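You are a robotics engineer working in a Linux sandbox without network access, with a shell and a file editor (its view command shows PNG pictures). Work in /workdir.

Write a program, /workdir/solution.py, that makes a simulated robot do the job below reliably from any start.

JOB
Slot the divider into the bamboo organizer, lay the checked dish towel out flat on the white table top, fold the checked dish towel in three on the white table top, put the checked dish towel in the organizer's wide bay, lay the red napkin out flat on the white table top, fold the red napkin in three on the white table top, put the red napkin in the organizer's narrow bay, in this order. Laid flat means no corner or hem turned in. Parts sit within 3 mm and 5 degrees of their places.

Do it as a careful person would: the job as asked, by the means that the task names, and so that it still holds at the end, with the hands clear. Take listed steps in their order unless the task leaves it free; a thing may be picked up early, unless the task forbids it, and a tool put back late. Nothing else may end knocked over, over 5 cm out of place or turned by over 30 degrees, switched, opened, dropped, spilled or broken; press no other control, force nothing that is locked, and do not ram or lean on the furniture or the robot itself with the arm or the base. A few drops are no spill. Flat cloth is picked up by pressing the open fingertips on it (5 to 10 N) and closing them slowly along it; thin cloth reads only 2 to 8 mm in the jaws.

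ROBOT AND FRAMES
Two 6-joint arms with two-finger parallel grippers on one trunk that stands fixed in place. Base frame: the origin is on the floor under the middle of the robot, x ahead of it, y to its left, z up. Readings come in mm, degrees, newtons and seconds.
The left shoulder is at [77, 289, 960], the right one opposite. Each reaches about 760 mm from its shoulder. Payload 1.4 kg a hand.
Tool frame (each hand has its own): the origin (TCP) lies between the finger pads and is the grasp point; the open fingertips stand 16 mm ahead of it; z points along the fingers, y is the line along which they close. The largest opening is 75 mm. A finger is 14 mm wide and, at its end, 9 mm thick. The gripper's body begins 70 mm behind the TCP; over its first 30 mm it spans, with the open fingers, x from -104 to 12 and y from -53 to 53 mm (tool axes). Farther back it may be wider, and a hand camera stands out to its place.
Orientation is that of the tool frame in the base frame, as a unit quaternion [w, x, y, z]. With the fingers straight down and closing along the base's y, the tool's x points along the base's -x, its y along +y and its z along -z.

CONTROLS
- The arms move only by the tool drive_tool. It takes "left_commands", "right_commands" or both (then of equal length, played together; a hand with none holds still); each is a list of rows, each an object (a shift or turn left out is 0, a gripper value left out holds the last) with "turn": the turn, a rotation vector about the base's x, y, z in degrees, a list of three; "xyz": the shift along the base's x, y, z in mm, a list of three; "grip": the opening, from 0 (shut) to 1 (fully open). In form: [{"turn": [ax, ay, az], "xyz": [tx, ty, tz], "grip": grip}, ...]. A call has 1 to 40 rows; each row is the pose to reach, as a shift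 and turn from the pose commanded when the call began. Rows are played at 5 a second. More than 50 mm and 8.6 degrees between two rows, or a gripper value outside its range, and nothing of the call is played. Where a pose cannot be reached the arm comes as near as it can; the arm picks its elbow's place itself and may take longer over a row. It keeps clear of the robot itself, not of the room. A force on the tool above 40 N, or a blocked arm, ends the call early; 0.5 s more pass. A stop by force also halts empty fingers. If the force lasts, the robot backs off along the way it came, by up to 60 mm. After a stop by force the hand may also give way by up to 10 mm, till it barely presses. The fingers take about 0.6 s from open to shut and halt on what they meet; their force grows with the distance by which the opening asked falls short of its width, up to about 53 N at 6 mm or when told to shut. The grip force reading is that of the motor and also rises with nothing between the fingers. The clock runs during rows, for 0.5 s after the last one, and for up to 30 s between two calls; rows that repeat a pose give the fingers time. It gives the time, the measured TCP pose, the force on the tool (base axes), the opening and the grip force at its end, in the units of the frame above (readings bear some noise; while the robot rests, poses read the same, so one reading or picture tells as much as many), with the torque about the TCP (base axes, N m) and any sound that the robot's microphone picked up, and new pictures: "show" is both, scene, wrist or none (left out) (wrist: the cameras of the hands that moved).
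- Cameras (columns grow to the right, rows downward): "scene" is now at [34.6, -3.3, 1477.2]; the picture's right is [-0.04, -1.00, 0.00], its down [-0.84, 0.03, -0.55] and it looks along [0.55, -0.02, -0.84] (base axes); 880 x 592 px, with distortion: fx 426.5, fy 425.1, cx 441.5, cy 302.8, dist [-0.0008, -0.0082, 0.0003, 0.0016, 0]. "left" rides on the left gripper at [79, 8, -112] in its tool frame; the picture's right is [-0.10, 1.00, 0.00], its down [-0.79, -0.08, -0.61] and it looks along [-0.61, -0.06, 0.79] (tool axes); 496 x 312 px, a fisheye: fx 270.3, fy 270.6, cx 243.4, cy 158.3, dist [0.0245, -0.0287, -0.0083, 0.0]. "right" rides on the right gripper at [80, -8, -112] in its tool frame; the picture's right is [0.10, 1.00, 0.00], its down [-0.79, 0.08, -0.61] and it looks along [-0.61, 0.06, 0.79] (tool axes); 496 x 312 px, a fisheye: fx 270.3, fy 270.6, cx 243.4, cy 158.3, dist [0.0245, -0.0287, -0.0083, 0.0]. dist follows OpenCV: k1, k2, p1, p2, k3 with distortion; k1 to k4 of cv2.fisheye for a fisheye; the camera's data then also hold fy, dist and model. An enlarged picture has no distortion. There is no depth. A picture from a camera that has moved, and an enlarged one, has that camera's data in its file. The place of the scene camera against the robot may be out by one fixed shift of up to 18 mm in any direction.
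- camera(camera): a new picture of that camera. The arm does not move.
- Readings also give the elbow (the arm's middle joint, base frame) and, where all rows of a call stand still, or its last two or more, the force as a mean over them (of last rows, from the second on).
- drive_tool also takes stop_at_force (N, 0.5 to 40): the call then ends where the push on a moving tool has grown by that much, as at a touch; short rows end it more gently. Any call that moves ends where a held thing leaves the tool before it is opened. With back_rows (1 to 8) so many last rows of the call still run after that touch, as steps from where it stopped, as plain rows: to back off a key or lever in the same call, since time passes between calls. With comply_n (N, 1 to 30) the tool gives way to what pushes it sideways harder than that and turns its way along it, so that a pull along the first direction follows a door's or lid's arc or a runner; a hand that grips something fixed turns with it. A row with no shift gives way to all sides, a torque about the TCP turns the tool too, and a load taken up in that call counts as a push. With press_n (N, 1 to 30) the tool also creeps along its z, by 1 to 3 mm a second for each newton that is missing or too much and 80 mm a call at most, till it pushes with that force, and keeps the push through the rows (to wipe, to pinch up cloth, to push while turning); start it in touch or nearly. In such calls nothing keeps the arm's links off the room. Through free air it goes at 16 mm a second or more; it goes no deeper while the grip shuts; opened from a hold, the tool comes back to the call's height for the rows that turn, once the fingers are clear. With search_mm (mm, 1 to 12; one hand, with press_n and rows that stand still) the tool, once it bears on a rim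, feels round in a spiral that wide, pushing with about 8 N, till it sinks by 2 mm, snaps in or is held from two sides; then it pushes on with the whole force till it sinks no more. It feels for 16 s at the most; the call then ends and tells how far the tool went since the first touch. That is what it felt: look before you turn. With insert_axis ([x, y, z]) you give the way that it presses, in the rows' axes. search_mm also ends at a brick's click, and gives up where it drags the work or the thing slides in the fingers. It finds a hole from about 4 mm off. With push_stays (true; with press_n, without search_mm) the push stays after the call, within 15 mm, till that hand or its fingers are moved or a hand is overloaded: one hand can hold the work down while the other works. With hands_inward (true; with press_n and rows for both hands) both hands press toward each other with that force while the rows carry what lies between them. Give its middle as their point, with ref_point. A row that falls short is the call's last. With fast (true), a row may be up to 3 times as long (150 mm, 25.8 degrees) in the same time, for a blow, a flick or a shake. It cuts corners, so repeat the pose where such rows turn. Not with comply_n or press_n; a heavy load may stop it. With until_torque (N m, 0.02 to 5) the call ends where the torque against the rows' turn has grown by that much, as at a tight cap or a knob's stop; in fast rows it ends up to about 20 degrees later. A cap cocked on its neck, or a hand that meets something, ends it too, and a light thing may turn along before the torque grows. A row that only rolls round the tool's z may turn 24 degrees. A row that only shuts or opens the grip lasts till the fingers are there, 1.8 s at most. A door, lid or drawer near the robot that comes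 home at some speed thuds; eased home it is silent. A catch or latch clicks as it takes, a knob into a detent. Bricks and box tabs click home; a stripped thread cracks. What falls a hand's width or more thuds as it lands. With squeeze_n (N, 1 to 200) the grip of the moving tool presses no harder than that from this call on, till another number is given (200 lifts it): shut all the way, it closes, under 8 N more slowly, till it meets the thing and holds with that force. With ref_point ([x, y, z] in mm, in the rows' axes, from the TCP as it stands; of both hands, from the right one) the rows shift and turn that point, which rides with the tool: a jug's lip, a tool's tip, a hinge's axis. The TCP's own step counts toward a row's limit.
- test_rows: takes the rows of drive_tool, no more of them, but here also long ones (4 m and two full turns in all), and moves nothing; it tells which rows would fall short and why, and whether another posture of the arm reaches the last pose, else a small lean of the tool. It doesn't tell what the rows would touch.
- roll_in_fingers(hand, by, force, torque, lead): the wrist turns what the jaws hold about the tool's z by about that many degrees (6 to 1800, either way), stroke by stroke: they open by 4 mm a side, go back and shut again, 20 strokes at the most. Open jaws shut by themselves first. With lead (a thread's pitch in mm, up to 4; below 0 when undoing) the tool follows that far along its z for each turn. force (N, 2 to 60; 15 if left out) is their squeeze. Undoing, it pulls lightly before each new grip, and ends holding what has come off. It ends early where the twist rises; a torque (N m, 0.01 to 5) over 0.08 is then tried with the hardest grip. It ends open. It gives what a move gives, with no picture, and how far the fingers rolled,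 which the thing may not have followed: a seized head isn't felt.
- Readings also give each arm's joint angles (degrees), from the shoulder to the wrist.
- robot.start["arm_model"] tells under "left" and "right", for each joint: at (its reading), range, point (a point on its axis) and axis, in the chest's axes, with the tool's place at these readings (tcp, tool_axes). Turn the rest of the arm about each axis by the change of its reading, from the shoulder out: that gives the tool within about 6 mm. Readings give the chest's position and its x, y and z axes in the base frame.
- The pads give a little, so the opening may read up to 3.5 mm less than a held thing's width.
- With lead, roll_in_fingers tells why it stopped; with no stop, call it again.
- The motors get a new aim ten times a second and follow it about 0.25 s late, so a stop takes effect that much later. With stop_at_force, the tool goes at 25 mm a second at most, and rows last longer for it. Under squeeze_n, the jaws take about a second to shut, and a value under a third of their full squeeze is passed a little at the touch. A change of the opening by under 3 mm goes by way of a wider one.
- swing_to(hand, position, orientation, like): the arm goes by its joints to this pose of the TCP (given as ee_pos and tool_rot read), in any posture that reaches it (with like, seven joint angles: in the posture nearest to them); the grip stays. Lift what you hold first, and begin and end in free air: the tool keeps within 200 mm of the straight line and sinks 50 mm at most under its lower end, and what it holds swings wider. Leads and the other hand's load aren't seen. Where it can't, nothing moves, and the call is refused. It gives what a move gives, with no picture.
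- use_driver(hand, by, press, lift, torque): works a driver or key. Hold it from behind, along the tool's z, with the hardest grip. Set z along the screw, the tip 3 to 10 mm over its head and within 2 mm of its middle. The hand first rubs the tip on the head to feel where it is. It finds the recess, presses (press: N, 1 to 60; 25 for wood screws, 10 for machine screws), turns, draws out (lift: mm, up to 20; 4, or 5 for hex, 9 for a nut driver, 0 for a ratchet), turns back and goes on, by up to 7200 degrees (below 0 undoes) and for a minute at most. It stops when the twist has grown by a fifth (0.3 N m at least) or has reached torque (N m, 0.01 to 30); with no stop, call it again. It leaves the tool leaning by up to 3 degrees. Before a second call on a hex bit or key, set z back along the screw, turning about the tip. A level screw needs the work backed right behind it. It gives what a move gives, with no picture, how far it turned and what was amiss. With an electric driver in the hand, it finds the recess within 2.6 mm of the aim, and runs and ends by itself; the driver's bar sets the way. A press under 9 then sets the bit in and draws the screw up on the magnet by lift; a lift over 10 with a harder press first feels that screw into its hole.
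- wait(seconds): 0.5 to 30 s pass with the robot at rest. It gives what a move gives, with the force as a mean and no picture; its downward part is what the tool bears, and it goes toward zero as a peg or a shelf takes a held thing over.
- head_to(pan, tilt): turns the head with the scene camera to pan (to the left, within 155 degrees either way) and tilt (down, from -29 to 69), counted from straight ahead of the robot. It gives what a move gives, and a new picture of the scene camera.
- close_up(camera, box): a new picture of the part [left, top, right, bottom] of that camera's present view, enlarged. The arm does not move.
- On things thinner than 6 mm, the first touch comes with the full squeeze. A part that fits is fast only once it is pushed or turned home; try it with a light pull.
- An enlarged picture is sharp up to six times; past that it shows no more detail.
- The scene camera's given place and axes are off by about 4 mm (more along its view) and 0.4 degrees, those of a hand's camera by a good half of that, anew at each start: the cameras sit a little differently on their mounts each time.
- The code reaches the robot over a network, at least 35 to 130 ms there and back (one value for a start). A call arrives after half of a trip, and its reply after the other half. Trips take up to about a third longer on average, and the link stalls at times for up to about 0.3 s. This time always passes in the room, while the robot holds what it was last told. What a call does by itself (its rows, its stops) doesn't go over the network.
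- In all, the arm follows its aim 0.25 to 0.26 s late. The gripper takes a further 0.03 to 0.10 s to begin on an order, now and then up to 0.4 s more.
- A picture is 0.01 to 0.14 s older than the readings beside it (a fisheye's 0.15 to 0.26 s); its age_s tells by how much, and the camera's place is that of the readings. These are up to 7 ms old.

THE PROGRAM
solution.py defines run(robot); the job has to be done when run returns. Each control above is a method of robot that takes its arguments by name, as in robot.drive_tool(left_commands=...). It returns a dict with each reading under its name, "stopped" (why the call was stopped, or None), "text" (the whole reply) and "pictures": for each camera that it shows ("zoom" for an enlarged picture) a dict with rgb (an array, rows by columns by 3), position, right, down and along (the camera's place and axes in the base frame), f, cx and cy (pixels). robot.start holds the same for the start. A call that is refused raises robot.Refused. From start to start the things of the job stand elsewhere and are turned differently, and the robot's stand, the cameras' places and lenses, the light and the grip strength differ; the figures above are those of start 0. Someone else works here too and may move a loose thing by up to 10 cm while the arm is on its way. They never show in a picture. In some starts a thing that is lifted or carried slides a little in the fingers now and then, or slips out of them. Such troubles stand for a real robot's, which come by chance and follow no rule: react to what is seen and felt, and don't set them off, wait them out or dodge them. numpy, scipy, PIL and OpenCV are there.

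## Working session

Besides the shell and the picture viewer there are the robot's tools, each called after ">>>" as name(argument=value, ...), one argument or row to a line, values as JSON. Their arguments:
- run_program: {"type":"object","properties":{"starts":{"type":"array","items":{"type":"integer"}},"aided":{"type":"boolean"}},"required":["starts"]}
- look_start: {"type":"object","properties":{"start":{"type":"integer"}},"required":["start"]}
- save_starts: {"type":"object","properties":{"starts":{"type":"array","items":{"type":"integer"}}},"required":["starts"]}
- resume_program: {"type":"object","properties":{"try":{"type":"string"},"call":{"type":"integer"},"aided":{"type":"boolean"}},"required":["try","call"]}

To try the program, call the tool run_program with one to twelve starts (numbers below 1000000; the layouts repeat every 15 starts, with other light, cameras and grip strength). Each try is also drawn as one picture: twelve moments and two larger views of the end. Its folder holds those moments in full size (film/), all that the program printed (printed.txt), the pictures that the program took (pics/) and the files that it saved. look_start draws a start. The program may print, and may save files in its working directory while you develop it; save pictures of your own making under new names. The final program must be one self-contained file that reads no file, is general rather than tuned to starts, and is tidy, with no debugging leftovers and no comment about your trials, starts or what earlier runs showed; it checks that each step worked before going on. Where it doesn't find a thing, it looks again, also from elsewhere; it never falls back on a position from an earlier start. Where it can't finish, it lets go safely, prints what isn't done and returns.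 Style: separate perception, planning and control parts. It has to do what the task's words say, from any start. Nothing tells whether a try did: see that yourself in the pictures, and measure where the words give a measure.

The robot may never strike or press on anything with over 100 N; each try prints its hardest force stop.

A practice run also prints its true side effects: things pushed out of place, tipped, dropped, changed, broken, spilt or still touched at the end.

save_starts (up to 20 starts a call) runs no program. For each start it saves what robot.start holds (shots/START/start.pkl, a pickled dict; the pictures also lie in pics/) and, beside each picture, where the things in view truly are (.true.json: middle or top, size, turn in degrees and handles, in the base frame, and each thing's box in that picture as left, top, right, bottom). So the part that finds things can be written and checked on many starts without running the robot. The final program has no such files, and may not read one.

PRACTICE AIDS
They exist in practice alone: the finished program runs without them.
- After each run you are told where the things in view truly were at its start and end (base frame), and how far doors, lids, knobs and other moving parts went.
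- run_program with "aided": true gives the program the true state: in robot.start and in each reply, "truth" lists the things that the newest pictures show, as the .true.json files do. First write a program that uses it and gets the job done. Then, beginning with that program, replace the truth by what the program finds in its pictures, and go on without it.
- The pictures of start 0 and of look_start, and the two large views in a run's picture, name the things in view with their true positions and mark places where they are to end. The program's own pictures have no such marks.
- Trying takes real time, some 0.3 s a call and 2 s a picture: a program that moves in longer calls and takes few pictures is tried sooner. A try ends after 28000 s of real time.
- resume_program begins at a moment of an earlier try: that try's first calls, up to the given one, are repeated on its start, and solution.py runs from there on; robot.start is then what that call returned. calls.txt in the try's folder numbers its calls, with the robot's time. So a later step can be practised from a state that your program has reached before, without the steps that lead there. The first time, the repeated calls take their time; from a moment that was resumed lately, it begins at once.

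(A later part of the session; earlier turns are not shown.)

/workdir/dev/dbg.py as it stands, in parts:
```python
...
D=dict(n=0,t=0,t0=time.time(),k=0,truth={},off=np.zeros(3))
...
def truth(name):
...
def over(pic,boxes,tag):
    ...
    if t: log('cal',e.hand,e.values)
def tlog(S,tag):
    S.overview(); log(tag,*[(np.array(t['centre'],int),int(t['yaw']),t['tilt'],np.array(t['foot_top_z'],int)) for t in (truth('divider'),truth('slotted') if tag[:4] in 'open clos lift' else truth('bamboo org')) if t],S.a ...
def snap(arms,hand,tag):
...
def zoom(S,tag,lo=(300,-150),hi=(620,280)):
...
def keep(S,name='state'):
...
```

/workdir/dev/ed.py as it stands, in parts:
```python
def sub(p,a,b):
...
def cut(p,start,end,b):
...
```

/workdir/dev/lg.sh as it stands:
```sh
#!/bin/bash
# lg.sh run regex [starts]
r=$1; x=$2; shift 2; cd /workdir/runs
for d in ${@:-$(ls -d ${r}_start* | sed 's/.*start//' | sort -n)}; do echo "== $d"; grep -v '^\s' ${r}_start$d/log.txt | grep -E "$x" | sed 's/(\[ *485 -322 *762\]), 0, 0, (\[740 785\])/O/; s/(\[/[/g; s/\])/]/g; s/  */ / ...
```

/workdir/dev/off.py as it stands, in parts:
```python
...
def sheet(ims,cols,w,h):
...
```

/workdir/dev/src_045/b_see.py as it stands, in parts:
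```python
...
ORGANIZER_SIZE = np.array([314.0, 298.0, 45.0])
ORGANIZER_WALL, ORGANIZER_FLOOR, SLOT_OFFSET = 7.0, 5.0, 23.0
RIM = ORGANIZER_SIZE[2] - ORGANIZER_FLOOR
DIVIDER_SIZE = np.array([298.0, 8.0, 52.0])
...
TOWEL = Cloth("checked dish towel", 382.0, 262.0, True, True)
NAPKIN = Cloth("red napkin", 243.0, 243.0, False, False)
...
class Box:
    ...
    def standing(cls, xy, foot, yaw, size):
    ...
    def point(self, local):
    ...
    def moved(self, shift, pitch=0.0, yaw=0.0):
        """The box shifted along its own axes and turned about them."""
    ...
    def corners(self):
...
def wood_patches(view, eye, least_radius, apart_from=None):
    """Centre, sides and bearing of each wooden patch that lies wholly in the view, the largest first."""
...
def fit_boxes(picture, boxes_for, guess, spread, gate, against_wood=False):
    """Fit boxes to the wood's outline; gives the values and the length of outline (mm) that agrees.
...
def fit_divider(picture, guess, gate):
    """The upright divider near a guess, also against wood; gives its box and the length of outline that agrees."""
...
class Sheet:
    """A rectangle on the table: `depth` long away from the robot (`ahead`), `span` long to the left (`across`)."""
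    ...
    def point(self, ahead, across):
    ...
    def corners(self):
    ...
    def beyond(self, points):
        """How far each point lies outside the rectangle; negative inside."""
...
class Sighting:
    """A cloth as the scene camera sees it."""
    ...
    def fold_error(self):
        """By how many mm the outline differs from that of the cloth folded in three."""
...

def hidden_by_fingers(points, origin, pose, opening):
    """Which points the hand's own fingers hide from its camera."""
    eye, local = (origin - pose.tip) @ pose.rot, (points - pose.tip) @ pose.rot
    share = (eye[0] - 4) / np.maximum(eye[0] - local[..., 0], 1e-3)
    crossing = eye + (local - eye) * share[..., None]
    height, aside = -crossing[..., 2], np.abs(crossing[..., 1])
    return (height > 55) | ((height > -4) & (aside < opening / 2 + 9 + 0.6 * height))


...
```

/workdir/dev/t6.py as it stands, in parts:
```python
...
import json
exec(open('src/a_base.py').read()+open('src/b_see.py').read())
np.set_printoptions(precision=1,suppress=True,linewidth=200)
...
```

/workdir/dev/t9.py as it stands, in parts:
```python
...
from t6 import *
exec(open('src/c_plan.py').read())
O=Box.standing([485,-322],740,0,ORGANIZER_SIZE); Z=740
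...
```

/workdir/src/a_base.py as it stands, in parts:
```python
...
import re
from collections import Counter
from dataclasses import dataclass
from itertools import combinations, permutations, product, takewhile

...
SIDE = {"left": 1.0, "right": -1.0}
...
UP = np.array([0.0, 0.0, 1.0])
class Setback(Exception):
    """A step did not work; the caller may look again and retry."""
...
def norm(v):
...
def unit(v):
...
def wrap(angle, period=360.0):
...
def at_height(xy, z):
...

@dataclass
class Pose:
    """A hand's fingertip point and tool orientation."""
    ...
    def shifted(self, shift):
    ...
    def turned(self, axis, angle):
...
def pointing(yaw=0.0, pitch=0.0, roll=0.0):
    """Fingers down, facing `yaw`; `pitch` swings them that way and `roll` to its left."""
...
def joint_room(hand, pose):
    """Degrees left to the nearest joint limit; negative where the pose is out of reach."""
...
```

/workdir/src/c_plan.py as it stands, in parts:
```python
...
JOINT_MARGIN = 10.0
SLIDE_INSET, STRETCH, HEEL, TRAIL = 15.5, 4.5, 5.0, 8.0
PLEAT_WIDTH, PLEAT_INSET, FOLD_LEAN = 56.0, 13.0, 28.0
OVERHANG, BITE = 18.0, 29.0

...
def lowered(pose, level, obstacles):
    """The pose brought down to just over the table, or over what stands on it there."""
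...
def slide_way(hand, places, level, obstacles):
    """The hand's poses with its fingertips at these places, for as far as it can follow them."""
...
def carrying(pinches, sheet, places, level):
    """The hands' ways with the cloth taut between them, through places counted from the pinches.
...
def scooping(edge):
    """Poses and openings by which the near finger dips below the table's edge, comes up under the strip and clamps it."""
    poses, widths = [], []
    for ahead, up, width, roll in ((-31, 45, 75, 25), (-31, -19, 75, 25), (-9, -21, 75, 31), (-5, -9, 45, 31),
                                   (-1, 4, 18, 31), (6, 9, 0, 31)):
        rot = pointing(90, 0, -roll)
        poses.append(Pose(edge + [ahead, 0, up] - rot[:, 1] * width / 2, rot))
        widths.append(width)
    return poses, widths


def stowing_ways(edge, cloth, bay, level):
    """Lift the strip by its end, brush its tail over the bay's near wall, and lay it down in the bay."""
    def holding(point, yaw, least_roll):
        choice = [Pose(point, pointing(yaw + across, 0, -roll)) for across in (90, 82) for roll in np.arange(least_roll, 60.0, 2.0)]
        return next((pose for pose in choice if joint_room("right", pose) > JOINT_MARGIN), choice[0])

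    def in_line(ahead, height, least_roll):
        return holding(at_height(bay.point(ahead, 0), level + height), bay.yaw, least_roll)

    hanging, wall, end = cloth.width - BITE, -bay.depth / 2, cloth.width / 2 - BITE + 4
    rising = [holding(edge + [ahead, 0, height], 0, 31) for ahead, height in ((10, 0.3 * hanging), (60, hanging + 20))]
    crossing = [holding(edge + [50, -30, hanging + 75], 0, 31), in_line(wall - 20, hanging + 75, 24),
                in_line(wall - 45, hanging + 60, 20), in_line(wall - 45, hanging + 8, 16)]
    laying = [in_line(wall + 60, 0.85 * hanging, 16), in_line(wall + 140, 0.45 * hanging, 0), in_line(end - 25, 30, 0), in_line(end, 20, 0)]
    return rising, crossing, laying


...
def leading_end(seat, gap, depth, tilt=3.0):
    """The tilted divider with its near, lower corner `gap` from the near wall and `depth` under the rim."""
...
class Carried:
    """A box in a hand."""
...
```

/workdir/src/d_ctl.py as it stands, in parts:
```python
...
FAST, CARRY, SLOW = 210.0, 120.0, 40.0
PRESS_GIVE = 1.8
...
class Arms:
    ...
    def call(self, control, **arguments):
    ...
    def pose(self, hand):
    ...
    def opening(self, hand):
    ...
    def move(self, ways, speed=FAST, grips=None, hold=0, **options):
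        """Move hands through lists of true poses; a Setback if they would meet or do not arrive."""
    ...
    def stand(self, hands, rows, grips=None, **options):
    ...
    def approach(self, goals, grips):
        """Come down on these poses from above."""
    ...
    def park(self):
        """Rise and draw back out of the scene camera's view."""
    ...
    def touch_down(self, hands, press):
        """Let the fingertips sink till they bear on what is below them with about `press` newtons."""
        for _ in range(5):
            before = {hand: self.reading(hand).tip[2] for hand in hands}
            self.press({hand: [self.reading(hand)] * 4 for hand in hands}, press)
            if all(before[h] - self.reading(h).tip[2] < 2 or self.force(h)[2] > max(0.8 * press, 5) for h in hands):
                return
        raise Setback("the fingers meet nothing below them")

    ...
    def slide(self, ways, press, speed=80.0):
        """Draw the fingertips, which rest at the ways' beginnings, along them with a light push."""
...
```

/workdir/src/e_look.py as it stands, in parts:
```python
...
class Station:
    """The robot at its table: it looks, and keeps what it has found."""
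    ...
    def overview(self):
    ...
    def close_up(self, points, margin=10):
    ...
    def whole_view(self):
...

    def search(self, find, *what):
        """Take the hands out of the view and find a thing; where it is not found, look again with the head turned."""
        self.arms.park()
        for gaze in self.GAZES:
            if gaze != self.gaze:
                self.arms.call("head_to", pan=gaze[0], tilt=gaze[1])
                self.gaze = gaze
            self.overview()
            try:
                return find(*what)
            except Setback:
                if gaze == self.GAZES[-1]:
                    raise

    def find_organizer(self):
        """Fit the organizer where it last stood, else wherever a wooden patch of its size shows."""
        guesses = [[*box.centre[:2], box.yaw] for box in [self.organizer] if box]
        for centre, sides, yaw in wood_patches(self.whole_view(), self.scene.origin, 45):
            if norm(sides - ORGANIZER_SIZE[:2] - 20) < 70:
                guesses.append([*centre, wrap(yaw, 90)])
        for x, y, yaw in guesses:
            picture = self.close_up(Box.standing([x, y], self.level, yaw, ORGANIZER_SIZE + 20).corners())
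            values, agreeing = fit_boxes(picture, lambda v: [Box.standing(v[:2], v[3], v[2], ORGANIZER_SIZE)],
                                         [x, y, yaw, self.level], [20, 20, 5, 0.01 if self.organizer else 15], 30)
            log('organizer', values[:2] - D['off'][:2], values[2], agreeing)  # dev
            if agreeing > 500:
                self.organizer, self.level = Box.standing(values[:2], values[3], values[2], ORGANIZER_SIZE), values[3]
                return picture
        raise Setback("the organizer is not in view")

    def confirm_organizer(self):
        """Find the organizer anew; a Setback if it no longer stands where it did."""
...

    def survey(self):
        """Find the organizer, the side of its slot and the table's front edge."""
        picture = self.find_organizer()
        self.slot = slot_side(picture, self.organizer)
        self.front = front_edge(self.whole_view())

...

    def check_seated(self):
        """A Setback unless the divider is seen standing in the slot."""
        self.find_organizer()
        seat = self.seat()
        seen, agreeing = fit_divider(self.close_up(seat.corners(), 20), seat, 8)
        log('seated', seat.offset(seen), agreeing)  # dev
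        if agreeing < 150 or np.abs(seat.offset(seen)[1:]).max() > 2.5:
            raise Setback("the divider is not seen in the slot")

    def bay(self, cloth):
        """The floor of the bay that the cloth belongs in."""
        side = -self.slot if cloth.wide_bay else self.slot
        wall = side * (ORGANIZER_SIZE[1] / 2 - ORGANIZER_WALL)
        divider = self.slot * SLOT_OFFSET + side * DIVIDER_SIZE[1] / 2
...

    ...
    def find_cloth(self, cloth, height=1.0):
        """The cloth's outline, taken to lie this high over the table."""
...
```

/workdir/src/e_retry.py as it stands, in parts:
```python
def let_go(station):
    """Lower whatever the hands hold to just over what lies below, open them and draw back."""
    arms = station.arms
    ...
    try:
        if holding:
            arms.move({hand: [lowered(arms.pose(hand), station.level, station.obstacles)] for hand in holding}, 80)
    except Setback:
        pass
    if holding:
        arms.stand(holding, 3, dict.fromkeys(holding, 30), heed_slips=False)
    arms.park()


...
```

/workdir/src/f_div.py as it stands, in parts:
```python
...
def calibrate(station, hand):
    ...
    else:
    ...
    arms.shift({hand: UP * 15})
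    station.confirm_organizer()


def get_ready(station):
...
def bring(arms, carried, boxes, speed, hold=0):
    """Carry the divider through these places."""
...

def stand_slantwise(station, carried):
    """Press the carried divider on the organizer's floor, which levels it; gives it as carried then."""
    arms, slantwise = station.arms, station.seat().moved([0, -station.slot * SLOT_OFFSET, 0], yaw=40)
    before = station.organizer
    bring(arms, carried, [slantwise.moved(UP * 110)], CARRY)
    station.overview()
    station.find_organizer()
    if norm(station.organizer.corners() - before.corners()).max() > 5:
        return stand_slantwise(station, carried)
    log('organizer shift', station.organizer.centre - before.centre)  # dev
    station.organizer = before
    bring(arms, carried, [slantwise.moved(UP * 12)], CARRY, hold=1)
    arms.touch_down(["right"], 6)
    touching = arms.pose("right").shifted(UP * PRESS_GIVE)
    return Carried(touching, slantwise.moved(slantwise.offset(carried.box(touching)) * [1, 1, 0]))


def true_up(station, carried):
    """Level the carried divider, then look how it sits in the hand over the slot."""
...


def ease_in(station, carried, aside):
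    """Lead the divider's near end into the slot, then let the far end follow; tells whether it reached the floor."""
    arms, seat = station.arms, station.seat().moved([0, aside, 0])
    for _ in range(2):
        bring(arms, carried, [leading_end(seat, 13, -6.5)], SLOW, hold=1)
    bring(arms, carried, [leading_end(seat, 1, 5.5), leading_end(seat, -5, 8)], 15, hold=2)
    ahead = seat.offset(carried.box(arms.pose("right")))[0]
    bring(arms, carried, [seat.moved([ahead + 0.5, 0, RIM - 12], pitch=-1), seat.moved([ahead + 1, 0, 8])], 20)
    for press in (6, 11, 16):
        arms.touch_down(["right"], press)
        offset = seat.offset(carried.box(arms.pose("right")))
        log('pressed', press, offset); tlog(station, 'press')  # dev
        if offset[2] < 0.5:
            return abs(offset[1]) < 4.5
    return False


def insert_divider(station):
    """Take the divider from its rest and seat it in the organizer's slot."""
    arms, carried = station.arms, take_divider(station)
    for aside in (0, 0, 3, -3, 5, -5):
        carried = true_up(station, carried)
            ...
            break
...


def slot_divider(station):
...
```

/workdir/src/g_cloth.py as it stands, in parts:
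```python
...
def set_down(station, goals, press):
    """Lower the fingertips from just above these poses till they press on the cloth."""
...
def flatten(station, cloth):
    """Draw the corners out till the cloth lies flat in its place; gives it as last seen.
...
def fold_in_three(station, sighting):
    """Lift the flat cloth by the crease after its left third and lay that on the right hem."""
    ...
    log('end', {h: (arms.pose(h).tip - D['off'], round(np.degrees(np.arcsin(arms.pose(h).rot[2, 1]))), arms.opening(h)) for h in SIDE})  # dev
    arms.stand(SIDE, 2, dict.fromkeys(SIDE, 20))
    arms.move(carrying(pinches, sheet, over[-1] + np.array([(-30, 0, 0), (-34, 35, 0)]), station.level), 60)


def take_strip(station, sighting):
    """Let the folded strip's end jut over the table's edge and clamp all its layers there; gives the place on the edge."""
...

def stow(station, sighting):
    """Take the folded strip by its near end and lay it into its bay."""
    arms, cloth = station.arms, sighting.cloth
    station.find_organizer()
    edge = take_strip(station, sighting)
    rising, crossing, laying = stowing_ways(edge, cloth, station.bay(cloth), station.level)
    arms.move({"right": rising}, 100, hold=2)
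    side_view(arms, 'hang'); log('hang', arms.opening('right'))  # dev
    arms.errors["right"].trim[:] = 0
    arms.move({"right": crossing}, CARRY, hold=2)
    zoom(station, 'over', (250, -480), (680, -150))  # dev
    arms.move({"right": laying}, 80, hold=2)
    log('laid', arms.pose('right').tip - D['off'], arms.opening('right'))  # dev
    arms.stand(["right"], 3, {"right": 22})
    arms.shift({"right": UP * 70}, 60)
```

View /workdir/dev/s.png

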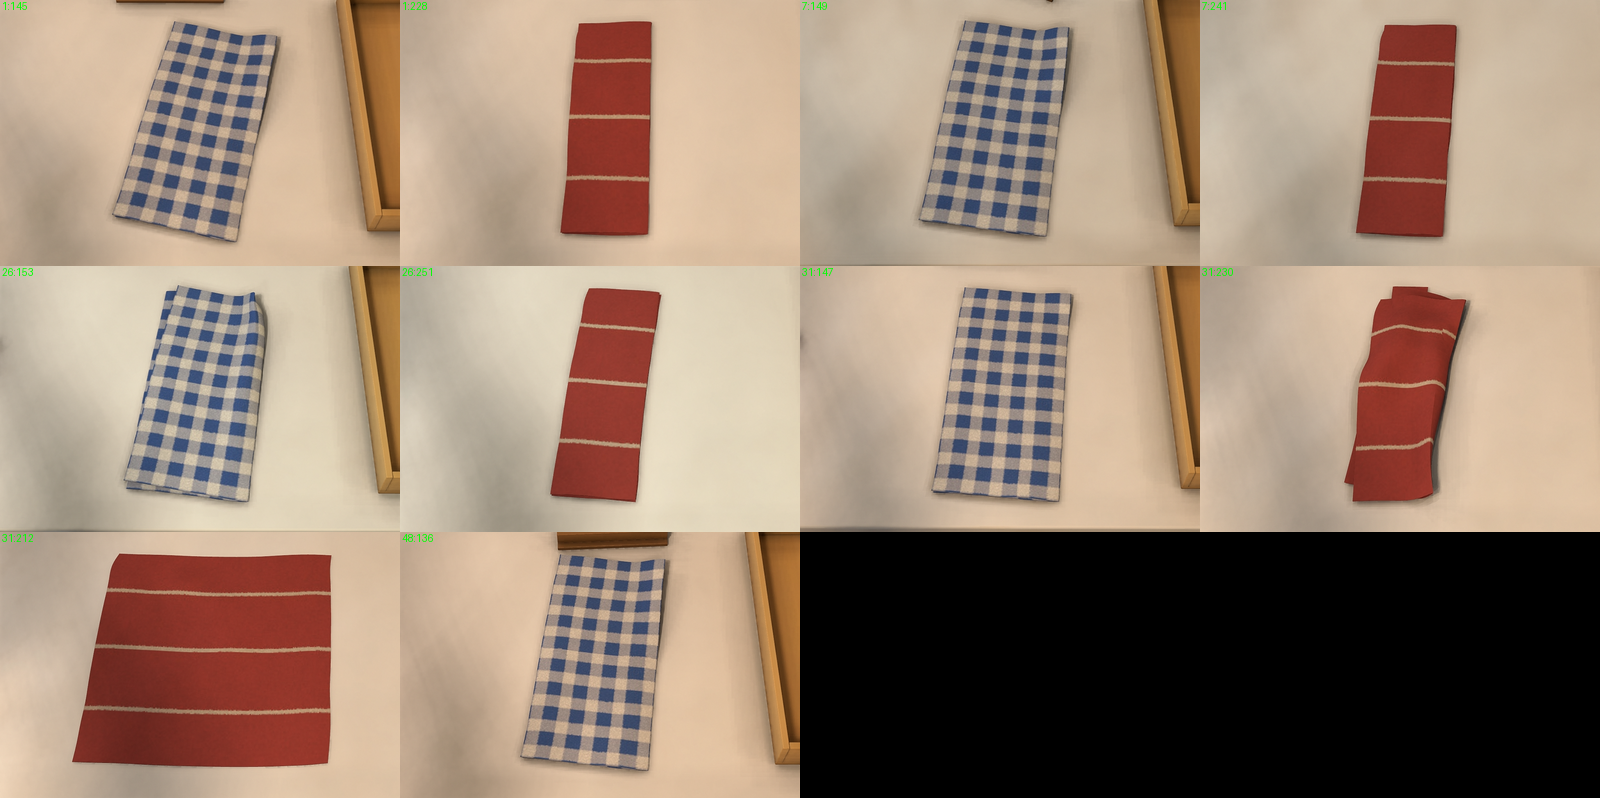

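```bash
cd /workdir; python3 - <<'E'
exec(open('/workdir/dev/ed.py').read())
# ---- planning
sub('c_plan.py','OVERHANG, BITE = 18.0, 29.0','OVERHANG = 18.0')
sub('c_plan.py','''    for ahead, up, width, roll in ((-31, 45, 75, 25), (-31, -19, 75, 25), (-9, -21, 75, 31), (-5, -9, 45, 31),
                                   (-1, 4, 18, 31), (6, 9, 0, 31)):''','''    for ahead, up, width, roll in ((-33, 45, 75, 25), (-33, -19, 75, 25), (-10, -21, 75, 31), (-8, -7, 55, 31),
                                   (-5, 6, 30, 31), (0, 10, 12, 31), (4, 11, 0, 31)):''')
cut('c_plan.py','def stowing_ways(','@dataclass\nclass DividerGrasp','''def stowing_ways(edge, cloth, hanging, bay, level):
    """Lift the strip by its end, brush its tail over the bay's near wall, lay it down and wipe the held end flat.

    `hanging` is the strip's length from the fingertips on.
    """
    def holding(point, yaw, least_roll):
        choice = [Pose(point, pointing(yaw + across, 0, -roll)) for across in (90, 82) for roll in np.arange(least_roll, 60.0, 2.0)]
        return next((pose for pose in choice if joint_room("right", pose) > JOINT_MARGIN), choice[0])

    def in_line(ahead, height, least_roll):
        return holding(at_height(bay.point(ahead, 0), level + height), bay.yaw, least_roll)

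    wall, end = -bay.depth / 2, hanging - cloth.width / 2
    rising = [holding(edge + [ahead, 0, height], 0, 31) for ahead, height in ((10, 0.3 * hanging), (60, hanging + 20))]
    crossing = [holding(edge + [50, -30, hanging + 75], 0, 31), in_line(wall - 20, hanging + 75, 24)]
    laying = [in_line(wall - 45, hanging + 60, 20), in_line(wall - 45, hanging + 8, 16), in_line(wall + 60, 0.85 * hanging, 16),
              in_line(wall + 140, 0.45 * hanging, 0), in_line(end - 25, 30, 0), in_line(end, 20, 0)]
    wiping = [in_line(min(end + 35, -wall - 36), height, 0) for height in (26, 90)]
    return rising, crossing, laying, wiping


def plan_nudge(sighting, bay, shift, level):
    """The way on which the right fingertips draw a strip that lies in its bay by this shift, or None."""
    height = DIVIDER_SIZE[2] + ORGANIZER_FLOOR
    walls = [Box.standing(bay.point(ahead * bay.depth, across * bay.span), level, bay.yaw, np.array([bay.depth, bay.span, height]))
             for ahead, across in ((1, 0), (-1, 0), (0, 1), (0, -1))]
    for lead in np.arange(85.0, 0.0, -15.0):
        start = bay.point((sighting.sheet.centre - bay.centre) @ bay.ahead + lead * unit(shift) @ bay.ahead, 0)
        way = slide_way("right", np.linspace(start, start + shift + TRAIL / 2 * unit(shift), 3), level + 8, walls)
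        if len(way) == 3:
            return {"right": way}
    return None


''')
# ---- perception
sub('b_see.py','''def hidden_by_fingers(''','''def misplacement(sighting, bay):
    """The shift that takes a strip off the walls of its bay, which the camera sees over the near one; None if it lies well."""
    local = (sighting.line - bay.centre) @ np.c_[bay.ahead, bay.across]
    (near, right), (far, left) = np.percentile(local, [2, 98], axis=0)
    half, shift = sighting.cloth.width / 2, np.zeros(2)
    if far > bay.depth / 2 + 4 and near > 26 - bay.depth / 2:
        shift[0] = 20 - bay.depth / 2 - near
    elif near < 20 - bay.depth / 2 and far < 2 * half - bay.depth / 2 - 6:
        shift[0] = half - far
    if left > bay.span / 2 + 4 or right < -bay.span / 2 - 16:
        shift[1] = -(left + right) / 2
    log('in bay', near + bay.depth / 2, bay.depth / 2 - far, bay.span / 2 - left, right + bay.span / 2, shift)  # dev
    return shift[0] * bay.ahead + shift[1] * bay.across if shift.any() else None


def hidden_by_fingers(''')
# ---- control
sub('d_ctl.py','''        for _ in range(5):
            before''','''        for _ in range(12):
            before''')
# ---- station
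cut('e_look.py','    def find_organizer(self):','    def survey(self):','''    def fit_organizer(self, x, y, yaw):
        """The organizer near a guess, the length of its outline that agrees, and the picture of it."""
        picture = self.close_up(Box.standing([x, y], self.level, yaw, ORGANIZER_SIZE + 20).corners())
        values, agreeing = fit_boxes(picture, lambda v: [Box.standing(v[:2], v[3], v[2], ORGANIZER_SIZE)],
                                     [x, y, yaw, self.level], [20, 20, 5, 0.01 if self.organizer else 15], 30)
        log('organizer', values[:2] - D['off'][:2], values[2], agreeing)  # dev
        return Box.standing(values[:2], values[3], values[2], ORGANIZER_SIZE), agreeing, picture

    def find_organizer(self):
        """Fit the organizer where it last stood, else wherever a wooden patch of its size shows."""
        guesses = [[*box.centre[:2], box.yaw] for box in [self.organizer] if box]
        for centre, sides, yaw in wood_patches(self.whole_view(), self.scene.origin, 45):
            if norm(sides - ORGANIZER_SIZE[:2] - 20) < 70:
                guesses.append([*centre, wrap(yaw, 90)])
        for guess in guesses:
            box, agreeing, picture = self.fit_organizer(*guess)
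            if agreeing > 600:
                self.organizer, self.level = box, box.foot
                return picture
        raise Setback("the organizer is not in view")

    def organizer_stays(self):
        """Whether the organizer still stands where it did; an arm may hide part of it."""
        self.overview()
        box, agreeing, _ = self.fit_organizer(*self.organizer.centre[:2], self.organizer.yaw)
        return agreeing > 300 and norm(box.corners() - self.organizer.corners()).max() < 4

''')
cut('e_look.py','    def check_seated(self):','    def bay(self','''    def check_seated(self):
        """A Setback unless the divider's outline fits the slot better than with an end left on the rim."""
        self.find_organizer()
        seat = self.seat()
        picture = self.close_up(seat.corners(), 25)
        seen, agreeing = fit_divider(picture, seat, 8)
        raised = max(fit_divider(picture, seat.moved(UP * RIM / 2, pitch), 8)[1] for pitch in (-7.5, 7.5))
        log('seated', seat.offset(seen), agreeing, raised)  # dev
        if agreeing < max(200, raised) or abs(seat.offset(seen)[1]) > 2.5:
            raise Setback("the divider is not seen in the slot")

''')
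# ---- divider
sub('f_div.py','''    station.confirm_organizer()
''','''    if not station.search(station.organizer_stays):
        raise Setback("the organizer has moved")
''')
cut('f_div.py','def stand_slantwise(','def true_up','''def stand_slantwise(station, carried):
    """Press the carried divider on the organizer's floor, which levels it; gives it as carried then."""
    arms = station.arms
    for _ in range(3):
        slantwise = station.seat().moved([0, -station.slot * SLOT_OFFSET, 0], yaw=40)
        bring(arms, carried, [slantwise.moved(UP * 110)], CARRY)
        if station.organizer_stays():
            break
        bring(arms, carried, [Box.standing(WAITING, station.level + 130, 75, DIVIDER_SIZE)], CARRY, hold=2)
        station.look_for(station.find_organizer)
    bring(arms, carried, [slantwise.moved(UP * 12)], CARRY, hold=1)
    arms.touch_down(["right"], 6)
    touching = arms.pose("right").shifted(UP * PRESS_GIVE)
    return Carried(touching, slantwise.moved(slantwise.offset(carried.box(touching)) * [1, 1, 0]))


''')
cut('f_div.py','def ease_in(','def insert_divider','''def ease_in(station, carried, aside):
    """Lead the divider's near end into the slot, then let the far end follow; tells whether it reached the floor."""
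    arms, seat = station.arms, station.seat().moved([0, aside, 0])
    for _ in range(2):
        bring(arms, carried, [leading_end(seat, 13, -6.5)], SLOW, hold=1)
    bring(arms, carried, [leading_end(seat, 1, 4.5), leading_end(seat, -5, 7)], 15, hold=2)
    log('led', leading_end(seat, -5, 7).offset(carried.box(arms.pose("right"))))  # dev
    bring(arms, carried, [leading_end(seat, -5, 8)], 15, hold=2)
    log('led', leading_end(seat, -5, 8).offset(carried.box(arms.pose("right")))); tlog(station, 'lead')  # dev
    ahead = seat.offset(carried.box(arms.pose("right")))[0]
    bring(arms, carried, [seat.moved([ahead - 1, 0, RIM - 12], pitch=-1), seat.moved([ahead + 0.5, 0, 8])], 20)
    for press in (6, 10):
        arms.touch_down(["right"], press)
        offset = seat.offset(carried.box(arms.pose("right")))
        log('pressed', press, offset); tlog(station, 'press')  # dev
        if not 0.5 < offset[2] < 7:
            break
    return offset[2] < 0.5 and abs(offset[1] + aside) < 4.5


''')
sub('f_div.py','(0, 0, 3, -3, 5, -5)','(0, -2, 2, -4, 4, 0)')
sub('c_plan.py','OVERHANG = 18.0','OVERHANG = 18.0\nWAITING = np.array([400.0, -20.0])')
cut('e_look.py','    def search(self','    def fit_organizer','''    def look_for(self, find, *what):
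        """Find a thing in a new picture; where it is not found, look again with the head turned."""
        for gaze in self.GAZES:
            if gaze != self.gaze:
                self.arms.call("head_to", pan=gaze[0], tilt=gaze[1])
                self.gaze = gaze
            self.overview()
            try:
                return find(*what)
            except Setback:
                if gaze == self.GAZES[-1]:
                    raise

    def search(self, find, *what):
        """Take the hands out of the view and look for a thing."""
        self.arms.park()
        return self.look_for(find, *what)

''')
# ---- cloth
sub('g_cloth.py','''    arms.stand(SIDE, 2, dict.fromkeys(SIDE, 20))
    arms.move(carrying(pinches, sheet, over[-1] + np.array([(-30, 0, 0), (-34, 35, 0)]), station.level), 60)
''','''    [snap(arms, hand, 'end') for hand in SIDE]  # dev
    arms.stand(SIDE, 2, dict.fromkeys(SIDE, 20))
    arms.move(carrying(pinches, sheet, over[-1] + np.array([(-30, 0, 0), (-34, 35, 0)]), station.level), 60)
''')
s=open('src/g_cloth.py').read(); s=s[:s.index('def stow(')]+'''def stow(station, sighting):
    """Take the folded strip by its near end and lay it into its bay."""
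    arms, cloth = station.arms, sighting.cloth
    station.find_organizer()
    edge = take_strip(station, sighting)
    tail = station.look_for(station.find_cloth, cloth, 4).line[:, 0]
    hanging = np.clip(np.percentile(tail, 92) - arms.pose("right").tip[0], cloth.width - 70, cloth.width - 20)
    log('hanging', np.percentile(tail, 92) - arms.pose("right").tip[0], 'bite', cloth.width - hanging)  # dev
    arms.move({"right": stowing_ways(edge, cloth, hanging, station.bay(cloth), station.level)[0]}, 100, hold=2)
    arms.errors["right"].trim[:] = 0
    for _ in range(3):
        _, crossing, laying, wiping = stowing_ways(edge, cloth, hanging, station.bay(cloth), station.level)
        arms.move({"right": crossing}, CARRY, hold=2)
        if station.organizer_stays():
            break
        arms.move({"right": crossing[:1]}, CARRY, hold=2)
        station.look_for(station.find_organizer)
    snap(arms, 'right', 'hang'); log('hang', arms.opening('right'))  # dev
    arms.move({"right": laying}, [CARRY, CARRY, 80, 80, 80, 80], hold=2)
    log('laid', arms.pose('right').tip - D['off'], arms.opening('right')); snap(arms, 'right', 'laid')  # dev
    arms.stand(["right"], 3, {"right": 22})
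    arms.move({"right": wiping}, 60)


def nudge(station, sighting, shift):
    """Draw a strip along the floor of its bay."""
    ways = plan_nudge(sighting, station.bay(sighting.cloth), shift, station.level)
    if ways is None:
        raise Setback(f"the fingers cannot reach the {sighting.cloth.name} in its bay")
    station.arms.approach({"right": ways["right"][0].shifted(UP * 22)}, {"right": 0})
    set_down(station, {"right": ways["right"][0]}, 3.5)
    station.arms.slide(ways, 3.5, 40)


def put_away(station, cloth, done):
    """Look how the cloth lies and take the step that this calls for, till it lies folded in its bay."""
    reason, nudges = "it does not come to lie well", 0
    for _ in range(12):
        try:
            sighting = station.search(station.find_cloth, cloth, 6)
            station.find_organizer()
            if done[cloth] and station.bay(cloth).beyond(sighting.middle) < 0:
                sighting = station.find_cloth(cloth, ORGANIZER_FLOOR + 4)
                shift = misplacement(sighting, station.bay(cloth))
                zoom(station, 'done', (320, -480), (680, -160)); log(truth(cloth.name))  # dev
                if shift is None or nudges == 3:
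                    done[cloth] = 3
                    return
                nudges += 1
                nudge(station, sighting, shift)
            elif done[cloth] and sighting.fold_error() < 22:
                done[cloth] = 2
                keep(station, 'fold' + cloth.name[0])  # dev
                stow(station, sighting)
            else:
                done[cloth] = 0
                sighting = flatten(station, cloth)
                done[cloth] = 1
                keep(station, 'flat' + cloth.name[0])  # dev
                fold_in_three(station, sighting)
        except Setback as setback:
            reason = setback
            let_go(station)
    raise Setback(reason)
'''; open('src/g_cloth.py','w').write(s)
E
cat > src/h_run.py <<'E'


def run(robot):
    station, done = Station(robot), Counter()
    try:
        get_ready(station)
        slot_divider(station)
        done["divider"] = 1
        keep(station, 's0')  # dev
        for cloth in (TOWEL, NAPKIN):
            put_away(station, cloth, done)
        print("Done: the divider is in its slot, and both cloths lie folded in their bays.")
    except Setback as setback:
        with suppress(Setback):
            let_go(station)
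        left = ["slot the divider"][done["divider"]:]
        for cloth in (TOWEL, NAPKIN):
            left += [f"{step} the {cloth.name}" for step in ("lay flat", "fold", "stow")][done[cloth]:]
        print(f"Stopped, as {setback}. Not done: {', '.join(left)}.")
E
python3 - <<'E'
exec(open('/workdir/dev/ed.py').read())
sub('a_base.py','from collections import Counter\n','from collections import Counter\nfrom contextlib import suppress\n')
cut('e_retry.py','    try:\n        if holding','    arms.park()','''    if holding:
        with suppress(Setback):
            arms.move({hand: [lowered(arms.pose(hand), station.level, station.obstacles)] for hand in holding}, 80)
        arms.stand(holding, 3, dict.fromkeys(holding, 30), heed_slips=False)
''')
E
cat > dev/y2.py <<'E'
_run=run
@guarded
def run(robot):
    _run(robot)
E
sed -i "s/def tlog(S,tag):/def tlog(S,tag):\n    if not D['truth']: return/" dev/dbg.py; dev/mk.sh dbg.py y2.py; python3 - <<'E'
exec(open('/workdir/dev/off.py').read())
def log(*a): print(*a)
for cloth,bay in ((TOWEL,Sheet(np.array([485,-260.]),0,300,161)),(NAPKIN,Sheet(np.array([485,-406.]),0,300,115))):
    for w in stowing_ways(np.array([295,10,740.]),cloth,cloth.width-35,bay,740): print([(p.tip.round().tolist(),round(np.degrees(np.arcsin(p.rot[0,2]))),round(joint_room('right',p))) for p in w])
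    for dx in (30,-30):
        c=Sheet(bay.centre+[dx,0],0,cloth.width,cloth.length/3).corners(); s=Sighting(cloth,None,np.vstack([np.linspace(c[i],c[(i+1)%4],100) for i in range(4)]))
        sh=misplacement(s,bay)
        w=plan_nudge(s,bay,np.array([-dx,0.]),740); print(dx,sh,w and [(p.tip,p.rot[:,2].round(2)) for p in w['right']])
E
```

```text
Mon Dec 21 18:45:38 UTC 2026
[([305.0, 10.0, 808.0], 31, 56), ([355.0, 10.0, 987.0], 31, 21)]
[([345.0, -20.0, 1042.0], 31, 11), ([315.0, -260.0, 1042.0], 24, 14)]
[([290.0, -260.0, 1027.0], 20, 11), ([290.0, -260.0, 975.0], 16, 19), ([395.0, -260.0, 933.0], 16, 33), ([475.0, -260.0, 842.0], 0, 24), ([556.0, -260.0, 770.0], 0, 20), ([581.0, -260.0, 760.0], 2, 13)]
[([599.0, -260.0, 766.0], 6, 12), ([599.0, -260.0, 830.0], 10, 17)]
in bay 49.0 -11.0 16.833333333333336 16.833333333333307 [-29.   0.]
30 [-29.   0.] [(array([ 435. , -259.5,  748. ]), array([ 0.2,  0. , -1. ])), (array([ 418. , -259.4,  748. ]), array([ 0.2,  0. , -1. ])), (array([ 401. , -259.4,  748. ]), array([ 0.2,  0. , -1. ]))]
in bay -11.0 49.0 16.833333333333336 16.833333333333307 [30.  0.]
-30 [30.  0.] [(array([ 545. , -259.6,  748. ]), array([ 0.2,  0. , -1. ])), (array([ 562. , -259.6,  748. ]), array([ 0.2,  0. , -1. ])), (array([ 579. , -259.6,  748. ]), array([ 0.2,  0. , -1. ]))]
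[([305.0, 10.0, 802.0], 31, 58), ([355.0, 10.0, 968.0], 31, 25)]
[([345.0, -20.0, 1023.0], 31, 16), ([315.0, -406.0, 1023.0], 24, 11)]
[([290.0, -406.0, 1008.0], 20, 16), ([290.0, -406.0, 956.0], 16, 20), ([395.0, -406.0, 917.0], 16, 16), ([475.0, -406.0, 834.0], 0, 20), ([546.0, -406.0, 770.0], 0, 21), ([572.0, -406.0, 760.0], 0, 16)]
[([599.0, -406.0, 766.0], 6, 15), ([599.0, -406.0, 830.0], 8, 12)]
in bay 58.5 -1.5 16.999999999999993 16.999999999999993 [0. 0.]
30 None [(array([ 434.8, -407.4,  748. ]), array([ 0.2, -0.1, -1. ])), (array([ 417.8, -407.4,  748. ]), array([ 0.2, -0.1, -1. ])), (array([ 400.8, -407.5,  748. ]), array([ 0.2, -0.1, -1. ]))]
in bay -1.5 58.5 16.999999999999993 16.999999999999993 [0. 0.]
-30 None [(array([ 544.9, -407.1,  748. ]), array([ 0.2, -0. , -1. ])), (array([ 561.9, -407. ,  748. ]), array([ 0.2, -0. , -1. ])), (array([ 578.9, -407. ,  748. ]), array([ 0.2, -0. , -1. ]))]
```

>>> run_program(
  starts=[2003,2004,2005,2006,2007,2008,2009,2010],
  aided=true,
)

```text
start 2003: the program ran to its end; ended at 458 s after 290 calls; force stops 0; side effects: none; picture: runs/047_start2003/film.png
truly, at the start (base frame, mm): bamboo divider middle [615.0, 18.0, 772.0], turned -88.0 degrees; checked dish towel middle [470.0, 50.0, 759.0]; white table top top [635.0, -22.0, 740.0], turned 90.0 degrees; organizer's wide bay top [485.0, -260.0, 744.0], turned 0.0 degrees; red napkin middle [466.0, 354.0, 762.0]; organizer's narrow bay top [485.0, -406.0, 744.0], turned 0.0 degrees; bamboo organizer middle [485.0, -322.0, 762.0], turned 0.0 degrees; slotted rest middle [615.0, 18.0, 751.0], turned -88.0 degrees
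truly, at the end (base frame, mm): bamboo divider middle [484.0, -345.0, 771.0], turned -180.0 degrees; checked dish towel middle [498.0, -252.0, 749.0]; white table top top [635.0, -22.0, 740.0], turned 90.0 degrees; organizer's wide bay top [484.0, -260.0, 744.0], turned 0.0 degrees; red napkin middle [494.0, -403.0, 747.0]; organizer's narrow bay top [485.0, -406.0, 744.0], turned 0.0 degrees; bamboo organizer middle [485.0, -322.0, 762.0], turned 0.0 degrees
Done: the divider is in its slot, and both cloths lie folded in their bays.

start 2004: the program ran to its end; ended at 461 s after 311 calls; force stops 0; side effects: none; picture: runs/047_start2004/film.png
truly, at the start (base frame, mm): bamboo divider middle [628.0, 69.0, 772.0], turned -102.0 degrees; checked dish towel middle [470.0, 49.0, 759.0]; white table top top [635.0, -22.0, 740.0], turned 90.0 degrees; organizer's wide bay top [485.0, -261.0, 744.0], turned 0.0 degrees; red napkin middle [466.0, 353.0, 762.0]; organizer's narrow bay top [485.0, -407.0, 744.0], turned 0.0 degrees; bamboo organizer middle [485.0, -322.0, 762.0], turned 0.0 degrees; slotted rest middle [628.0, 69.0, 751.0], turned -102.0 degrees
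truly, at the end (base frame, mm): bamboo divider middle [480.0, -346.0, 771.0], turned -180.0 degrees; checked dish towel middle [478.0, -261.0, 748.0]; white table top top [635.0, -22.0, 740.0], turned 90.0 degrees; organizer's wide bay top [480.0, -261.0, 744.0], turned 0.0 degrees; red napkin middle [484.0, -402.0, 748.0]; organizer's narrow bay top [480.0, -407.0, 744.0], turned 0.0 degrees; bamboo organizer middle [480.0, -323.0, 762.0], turned 0.0 degrees
Done: the divider is in its slot, and both cloths lie folded in their bays.

start 2005: the program ran to its end; ended at 478 s after 308 calls; force stops 0; side effects: none; picture: runs/047_start2005/film.png
truly, at the start (base frame, mm): bamboo divider middle [620.0, 13.0, 772.0], turned -94.0 degrees; checked dish towel middle [470.0, 50.0, 759.0]; white table top top [635.0, -22.0, 740.0], turned 90.0 degrees; organizer's wide bay top [485.0, -260.0, 744.0], turned 0.0 degrees; red napkin middle [466.0, 354.0, 762.0]; organizer's narrow bay top [485.0, -406.0, 744.0], turned 0.0 degrees; bamboo organizer middle [485.0, -322.0, 762.0], turned 0.0 degrees; slotted rest middle [620.0, 13.0, 751.0], turned -94.0 degrees
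truly, at the end (base frame, mm): bamboo divider middle [478.0, -344.0, 771.0], turned 180.0 degrees; checked dish towel middle [477.0, -258.0, 748.0]; white table top top [635.0, -22.0, 740.0], turned 90.0 degrees; organizer's wide bay top [479.0, -260.0, 744.0], turned 0.0 degrees; red napkin middle [478.0, -404.0, 747.0]; organizer's narrow bay top [478.0, -406.0, 744.0], turned 0.0 degrees; bamboo organizer middle [478.0, -321.0, 762.0], turned 0.0 degrees
Done: the divider is in its slot, and both cloths lie folded in their bays.

start 2006: the program ran to its end; ended at 410 s after 269 calls; force stops 0; side effects: none; picture: runs/047_start2006/film.png
truly, at the start (base frame, mm): bamboo divider middle [722.0, -64.0, 772.0], turned -88.0 degrees; checked dish towel middle [470.0, 49.0, 759.0]; white table top top [635.0, -22.0, 740.0], turned 90.0 degrees; organizer's wide bay top [485.0, -261.0, 744.0], turned 0.0 degrees; red napkin middle [466.0, 353.0, 762.0]; organizer's narrow bay top [485.0, -407.0, 744.0], turned 0.0 degrees; bamboo organizer middle [485.0, -322.0, 762.0], turned 0.0 degrees
truly, at the end (base frame, mm): bamboo divider middle [478.0, -344.0, 771.0], turned 180.0 degrees; checked dish towel middle [488.0, -251.0, 749.0]; white table top top [635.0, -22.0, 740.0], turned 90.0 degrees; organizer's wide bay top [479.0, -260.0, 744.0], turned 0.0 degrees; red napkin middle [484.0, -402.0, 748.0]; organizer's narrow bay top [478.0, -406.0, 744.0], turned 0.0 degrees; bamboo organizer middle [479.0, -322.0, 762.0], turned 0.0 degrees
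Done: the divider is in its slot, and both cloths lie folded in their bays.

start 2007: the program ran to its end; ended at 419 s after 264 calls; force stops 0; side effects: none; picture: runs/047_start2007/film.png
truly, at the start (base frame, mm): bamboo divider middle [657.0, -8.0, 772.0], turned -93.0 degrees; checked dish towel middle [470.0, 49.0, 759.0]; white table top top [635.0, -22.0, 740.0], turned 90.0 degrees; organizer's wide bay top [485.0, -261.0, 744.0], turned 0.0 degrees; red napkin middle [466.0, 353.0, 762.0]; organizer's narrow bay top [485.0, -407.0, 744.0], turned 0.0 degrees; bamboo organizer middle [485.0, -322.0, 762.0], turned 0.0 degrees; slotted rest middle [657.0, -8.0, 751.0], turned -93.0 degrees
truly, at the end (base frame, mm): bamboo divider middle [479.0, -345.0, 771.0], turned 180.0 degrees; checked dish towel middle [486.0, -259.0, 747.0]; white table top top [635.0, -22.0, 740.0], turned 90.0 degrees; organizer's wide bay top [480.0, -261.0, 744.0], turned 0.0 degrees; red napkin middle [491.0, -405.0, 747.0]; organizer's narrow bay top [479.0, -407.0, 744.0], turned 0.0 degrees; bamboo organizer middle [479.0, -322.0, 762.0], turned 0.0 degrees
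Done: the divider is in its slot, and both cloths lie folded in their bays.

start 2008: the program ran to its end; ended at 438 s after 274 calls; force stops 0; side effects: none; picture: runs/047_start2008/film.png
truly, at the start (base frame, mm): bamboo divider middle [693.0, 1.0, 772.0], turned -64.0 degrees; checked dish towel middle [470.0, 49.0, 759.0]; white table top top [635.0, -22.0, 740.0], turned 90.0 degrees; organizer's wide bay top [485.0, -261.0, 744.0], turned 0.0 degrees; red napkin middle [466.0, 353.0, 762.0]; organizer's narrow bay top [485.0, -407.0, 744.0], turned 0.0 degrees; bamboo organizer middle [485.0, -322.0, 762.0], turned 0.0 degrees; slotted rest middle [693.0, 1.0, 751.0], turned -64.0 degrees
truly, at the end (base frame, mm): bamboo divider middle [477.0, -344.0, 771.0], turned 180.0 degrees; checked dish towel middle [476.0, -264.0, 748.0]; white table top top [635.0, -22.0, 740.0], turned 90.0 degrees; organizer's wide bay top [477.0, -260.0, 744.0], turned 0.0 degrees; red napkin middle [479.0, -402.0, 747.0]; organizer's narrow bay top [476.0, -406.0, 744.0], turned 0.0 degrees; bamboo organizer middle [477.0, -322.0, 762.0], turned 0.0 degrees
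Done: the divider is in its slot, and both cloths lie folded in their bays.

start 2009: the program ran to its end; ended at 521 s after 360 calls; force stops 0; side effects: none; picture: runs/047_start2009/film.png
truly, at the start (base frame, mm): bamboo divider middle [673.0, -45.0, 772.0], turned -90.0 degrees; checked dish towel middle [470.0, 49.0, 759.0]; white table top top [635.0, -22.0, 740.0], turned 90.0 degrees; organizer's wide bay top [485.0, -261.0, 744.0], turned 0.0 degrees; red napkin middle [466.0, 353.0, 762.0]; organizer's narrow bay top [485.0, -407.0, 744.0], turned 0.0 degrees; bamboo organizer middle [485.0, -322.0, 762.0], turned 0.0 degrees; slotted rest middle [673.0, -45.0, 751.0], turned -90.0 degrees
truly, at the end (base frame, mm): bamboo divider middle [477.0, -345.0, 771.0], turned -180.0 degrees; checked dish towel middle [489.0, -257.0, 748.0]; white table top top [635.0, -22.0, 740.0], turned 90.0 degrees; organizer's wide bay top [478.0, -261.0, 744.0], turned 0.0 degrees; red napkin middle [481.0, -406.0, 748.0]; organizer's narrow bay top [478.0, -407.0, 744.0], turned 0.0 degrees; bamboo organizer middle [478.0, -322.0, 762.0], turned 0.0 degrees
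Done: the divider is in its slot, and both cloths lie folded in their bays.

start 2010: the program ran to its end; ended at 445 s after 297 calls; force stops 0; side effects: none; picture: runs/047_start2010/film.png
truly, at the start (base frame, mm): bamboo divider middle [633.0, 25.0, 772.0], turned -69.0 degrees; checked dish towel middle [470.0, 49.0, 759.0]; white table top top [635.0, -22.0, 740.0], turned 90.0 degrees; organizer's wide bay top [485.0, -261.0, 744.0], turned 0.0 degrees; red napkin middle [466.0, 353.0, 762.0]; organizer's narrow bay top [485.0, -407.0, 744.0], turned 0.0 degrees; bamboo organizer middle [485.0, -322.0, 762.0], turned 0.0 degrees; slotted rest middle [633.0, 25.0, 751.0], turned -69.0 degrees
truly, at the end (base frame, mm): bamboo divider middle [479.0, -345.0, 771.0], turned -180.0 degrees; checked dish towel middle [488.0, -254.0, 749.0]; white table top top [635.0, -22.0, 740.0], turned 90.0 degrees; organizer's wide bay top [480.0, -261.0, 744.0], turned 0.0 degrees; red napkin middle [489.0, -397.0, 747.0]; organizer's narrow bay top [480.0, -407.0, 744.0], turned 0.0 degrees; bamboo organizer middle [480.0, -322.0, 762.0], turned 0.0 degrees
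Done: the divider is in its slot, and both cloths lie folded in their bays.
```

```bash
cd /workdir; W=150 dev/lg.sh 047 'SETB|\] seated|pressed|\] lead|Error|hanging|in bay|laid'
```

```text
== 2003
[75 t=105] lead ([ 483, -344, 813], -180, 3, [778, 848]) ([ 485, -322, 762], 0, 0, [740, 785]) [ 1.9 0.4 -1.3] 7.5
[78 t=111] pressed 6 [-5.5 1.2 -2.3]
[85 t=118] seated [-1.5 -0.9 -0. ] 418.95 271.76
[166 t=247] hanging 241.41 bite 20.59
[172 t=263] laid [ 591.1 -263.3 763.6] 3.7
[180 t=273] in bay 35.9 -9.87 11.6 12.0 [-15.9 0. ]
[193 t=288] in bay 25.84 -8.26 10.58 13.88 [0. 0.]
[274 t=430] hanging 225.55 bite 20.0
[280 t=448] laid [ 581.7 -408.9 765.5] 2.4
[288 t=457] in bay 28.34 15.87 26.29 9.48 [0. 0.]
== 2004
[77 t=105] lead ([ 482, -344, 815], -179, 4, [777, 852]) ([ 485, -322, 762], 0, 0, [740, 785]) [1.6 1.2 1.2] 7.5
[79 t=109] pressed 6 [-4.8 -0.5 -2.9]
[86 t=115] seated [-2.7 -0.8 -0. ] 401.74 242.63
[166 t=236] hanging 236.7 bite 25.3
[172 t=252] laid [ 584.9 -262.8 760.2] 3.4
[180 t=261] in bay 14.82 14.96 13.94 6.43 [0. 0.]
[295 t=434] hanging 212.75 bite 30.25
[301 t=451] laid [ 572.2 -406.9 760.6] 2.6
[309 t=460] in bay 24.16 13.44 25.94 9.03 [0. 0.]
== 2005
[77 t=105] lead ([ 481, -343, 814], -180, 5, [776, 851]) ([ 483, -322, 762], 0, 0, [740, 785]) [ 4. 0.9 -0.3] 7.7
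[79 t=110] pressed 6 [-6.9 0. -2.7]
[86 t=116] seated [-1.6 -0.5 -0. ] 498.85 317.4
[177 t=263] hanging 253.19 bite 20.0
[183 t=279] laid [ 588.3 -260.9 761.6] 3.3
[191 t=288] in bay 15.39 12.09 10.79 0.71 [0. 0.]
[292 t=451] hanging 225.19 bite 20.0
[298 t=468] laid [ 577.1 -405.1 763.2] 2.9
[306 t=477] in bay 24.74 22.84 24.55 9.92 [0. 0.]
== 2006
[78 t=103] lead ([ 480, -345, 812], 179, 2, [781, 843]) ([ 482, -322, 762], 0, 0, [740, 785]) [ 1.2 -0.5 -1.4] 7.9
[80 t=107] pressed 6 [-7. 0.1 -2.5]
[87 t=112] seated [-1.3 0.7 -0. ] 391.07 275.08
[163 t=239] hanging 246.64 bite 20.0
[169 t=255] laid [ 588.3 -259.9 761.4] 7.3
[177 t=263] in bay 16.24 -5.12 10.15 15.25 [0. 0.]
[253 t=384] hanging 220.35 bite 22.65
[259 t=400] laid [ 575.4 -408.6 761.9] 2.4
[267 t=409] in bay 26.05 17.44 24.01 5.85 [0. 0.]
== 2007
[76 t=109] lead ([ 481, -344, 814], -180, 4, [777, 852]) ([ 483, -322, 762], 0, 0, [740, 785]) [ 3.5 0. -1. ] 7.8
[78 t=113] pressed 6 [-5.2 -0.1 -2. ]
[85 t=119] seated [-6.3 -0.1 -0. ] 381.03 239.25
[160 t=240] hanging 249.64 bite 20.0
[166 t=256] laid [ 587.6 -262.8 761.5] 3.3
[174 t=265] in bay 18.29 9.14 16.89 3.92 [0. 0.]
[248 t=391] hanging 221.8 bite 21.2
[254 t=408] laid [ 576.2 -409.5 763.1] 2.6
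[262 t=417] in bay 31.54 12.37 24.57 4.57 [0. 0.]
== 2008
[77 t=106] lead ([ 480, -344, 813], 180, 5, [776, 851]) ([ 482, -322, 762], 0, 0, [740, 785]) [ 1.8 0.9 -1.5] 7.2
[80 t=112] pressed 6 [-6.1 1.2 -2.2]
[87 t=118] seated [-7.4 0.4 -0. ] 409.53 239.42
[164 t=249] hanging 251.52 bite 20.0
[170 t=266] laid [ 587.2 -261.4 760. ] 2.8
[178 t=274] in bay 15.5 8.44 20.66 1.44 [0. 0.]
[258 t=410] hanging 224.52 bite 20.0
[264 t=428] laid [ 570.6 -409.8 766.5] 2.7
[272 t=436] in bay 26.23 23.77 23.66 17.52 [0. 0.]
== 2009
[77 t=106] lead ([ 480, -344, 814], -180, 4, [777, 851]) ([ 483, -322, 762], 0, 0, [740, 785]) [1.4 0.1 0.2] 7.4
[79 t=110] pressed 6 [-6.5 -0.3 -2.3]
[86 t=116] seated [-2.9 -0.3 -0. ] 340.29 270.43
[172 t=245] hanging 245.09 bite 20.0
[178 t=261] laid [ 591.1 -259.6 762.3] 3.2
[186 t=270] in bay 34.55 -11.51 14.86 11.28 [-14.6 0. ]
[199 t=284] in bay 26.45 -6.49 11.79 10.41 [-6.5 0. ]
[212 t=299] in bay 23.52 -1.0 13.75 10.26 [0. 0.]
[331 t=480] hanging 225.36 bite 20.0
[337 t=497] laid [ 579.7 -407.3 761.5] 2.8
[345 t=506] in bay 48.39 -6.4 24.9 13.29 [-28.4 0. ]
[358 t=520] in bay 25.35 17.91 25.73 14.49 [0. 0.]
== 2010
[77 t=100] lead ([ 481, -344, 815], -179, 4, [779, 852]) ([ 484, -322, 762], 0, 0, [740, 785]) [-0.6 0.3 -1.1] 7.2
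[79 t=105] pressed 6 [-5.7 0.2 -2.2]
[86 t=110] seated [-2.1 -0.6 -0. ] 580.95 316.93
[179 t=257] hanging 243.02 bite 20.0
[185 t=272] laid [ 588.2 -261.2 761.6] 4.1
[193 t=281] in bay 19.19 2.03 13.35 12.87 [0. 0.]
[281 t=418] hanging 225.73 bite 20.0
[287 t=435] laid [ 580.1 -407.8 763.5] 2.3
[295 t=444] in bay 34.18 15.86 25.77 26.57 [0. 0.]
```

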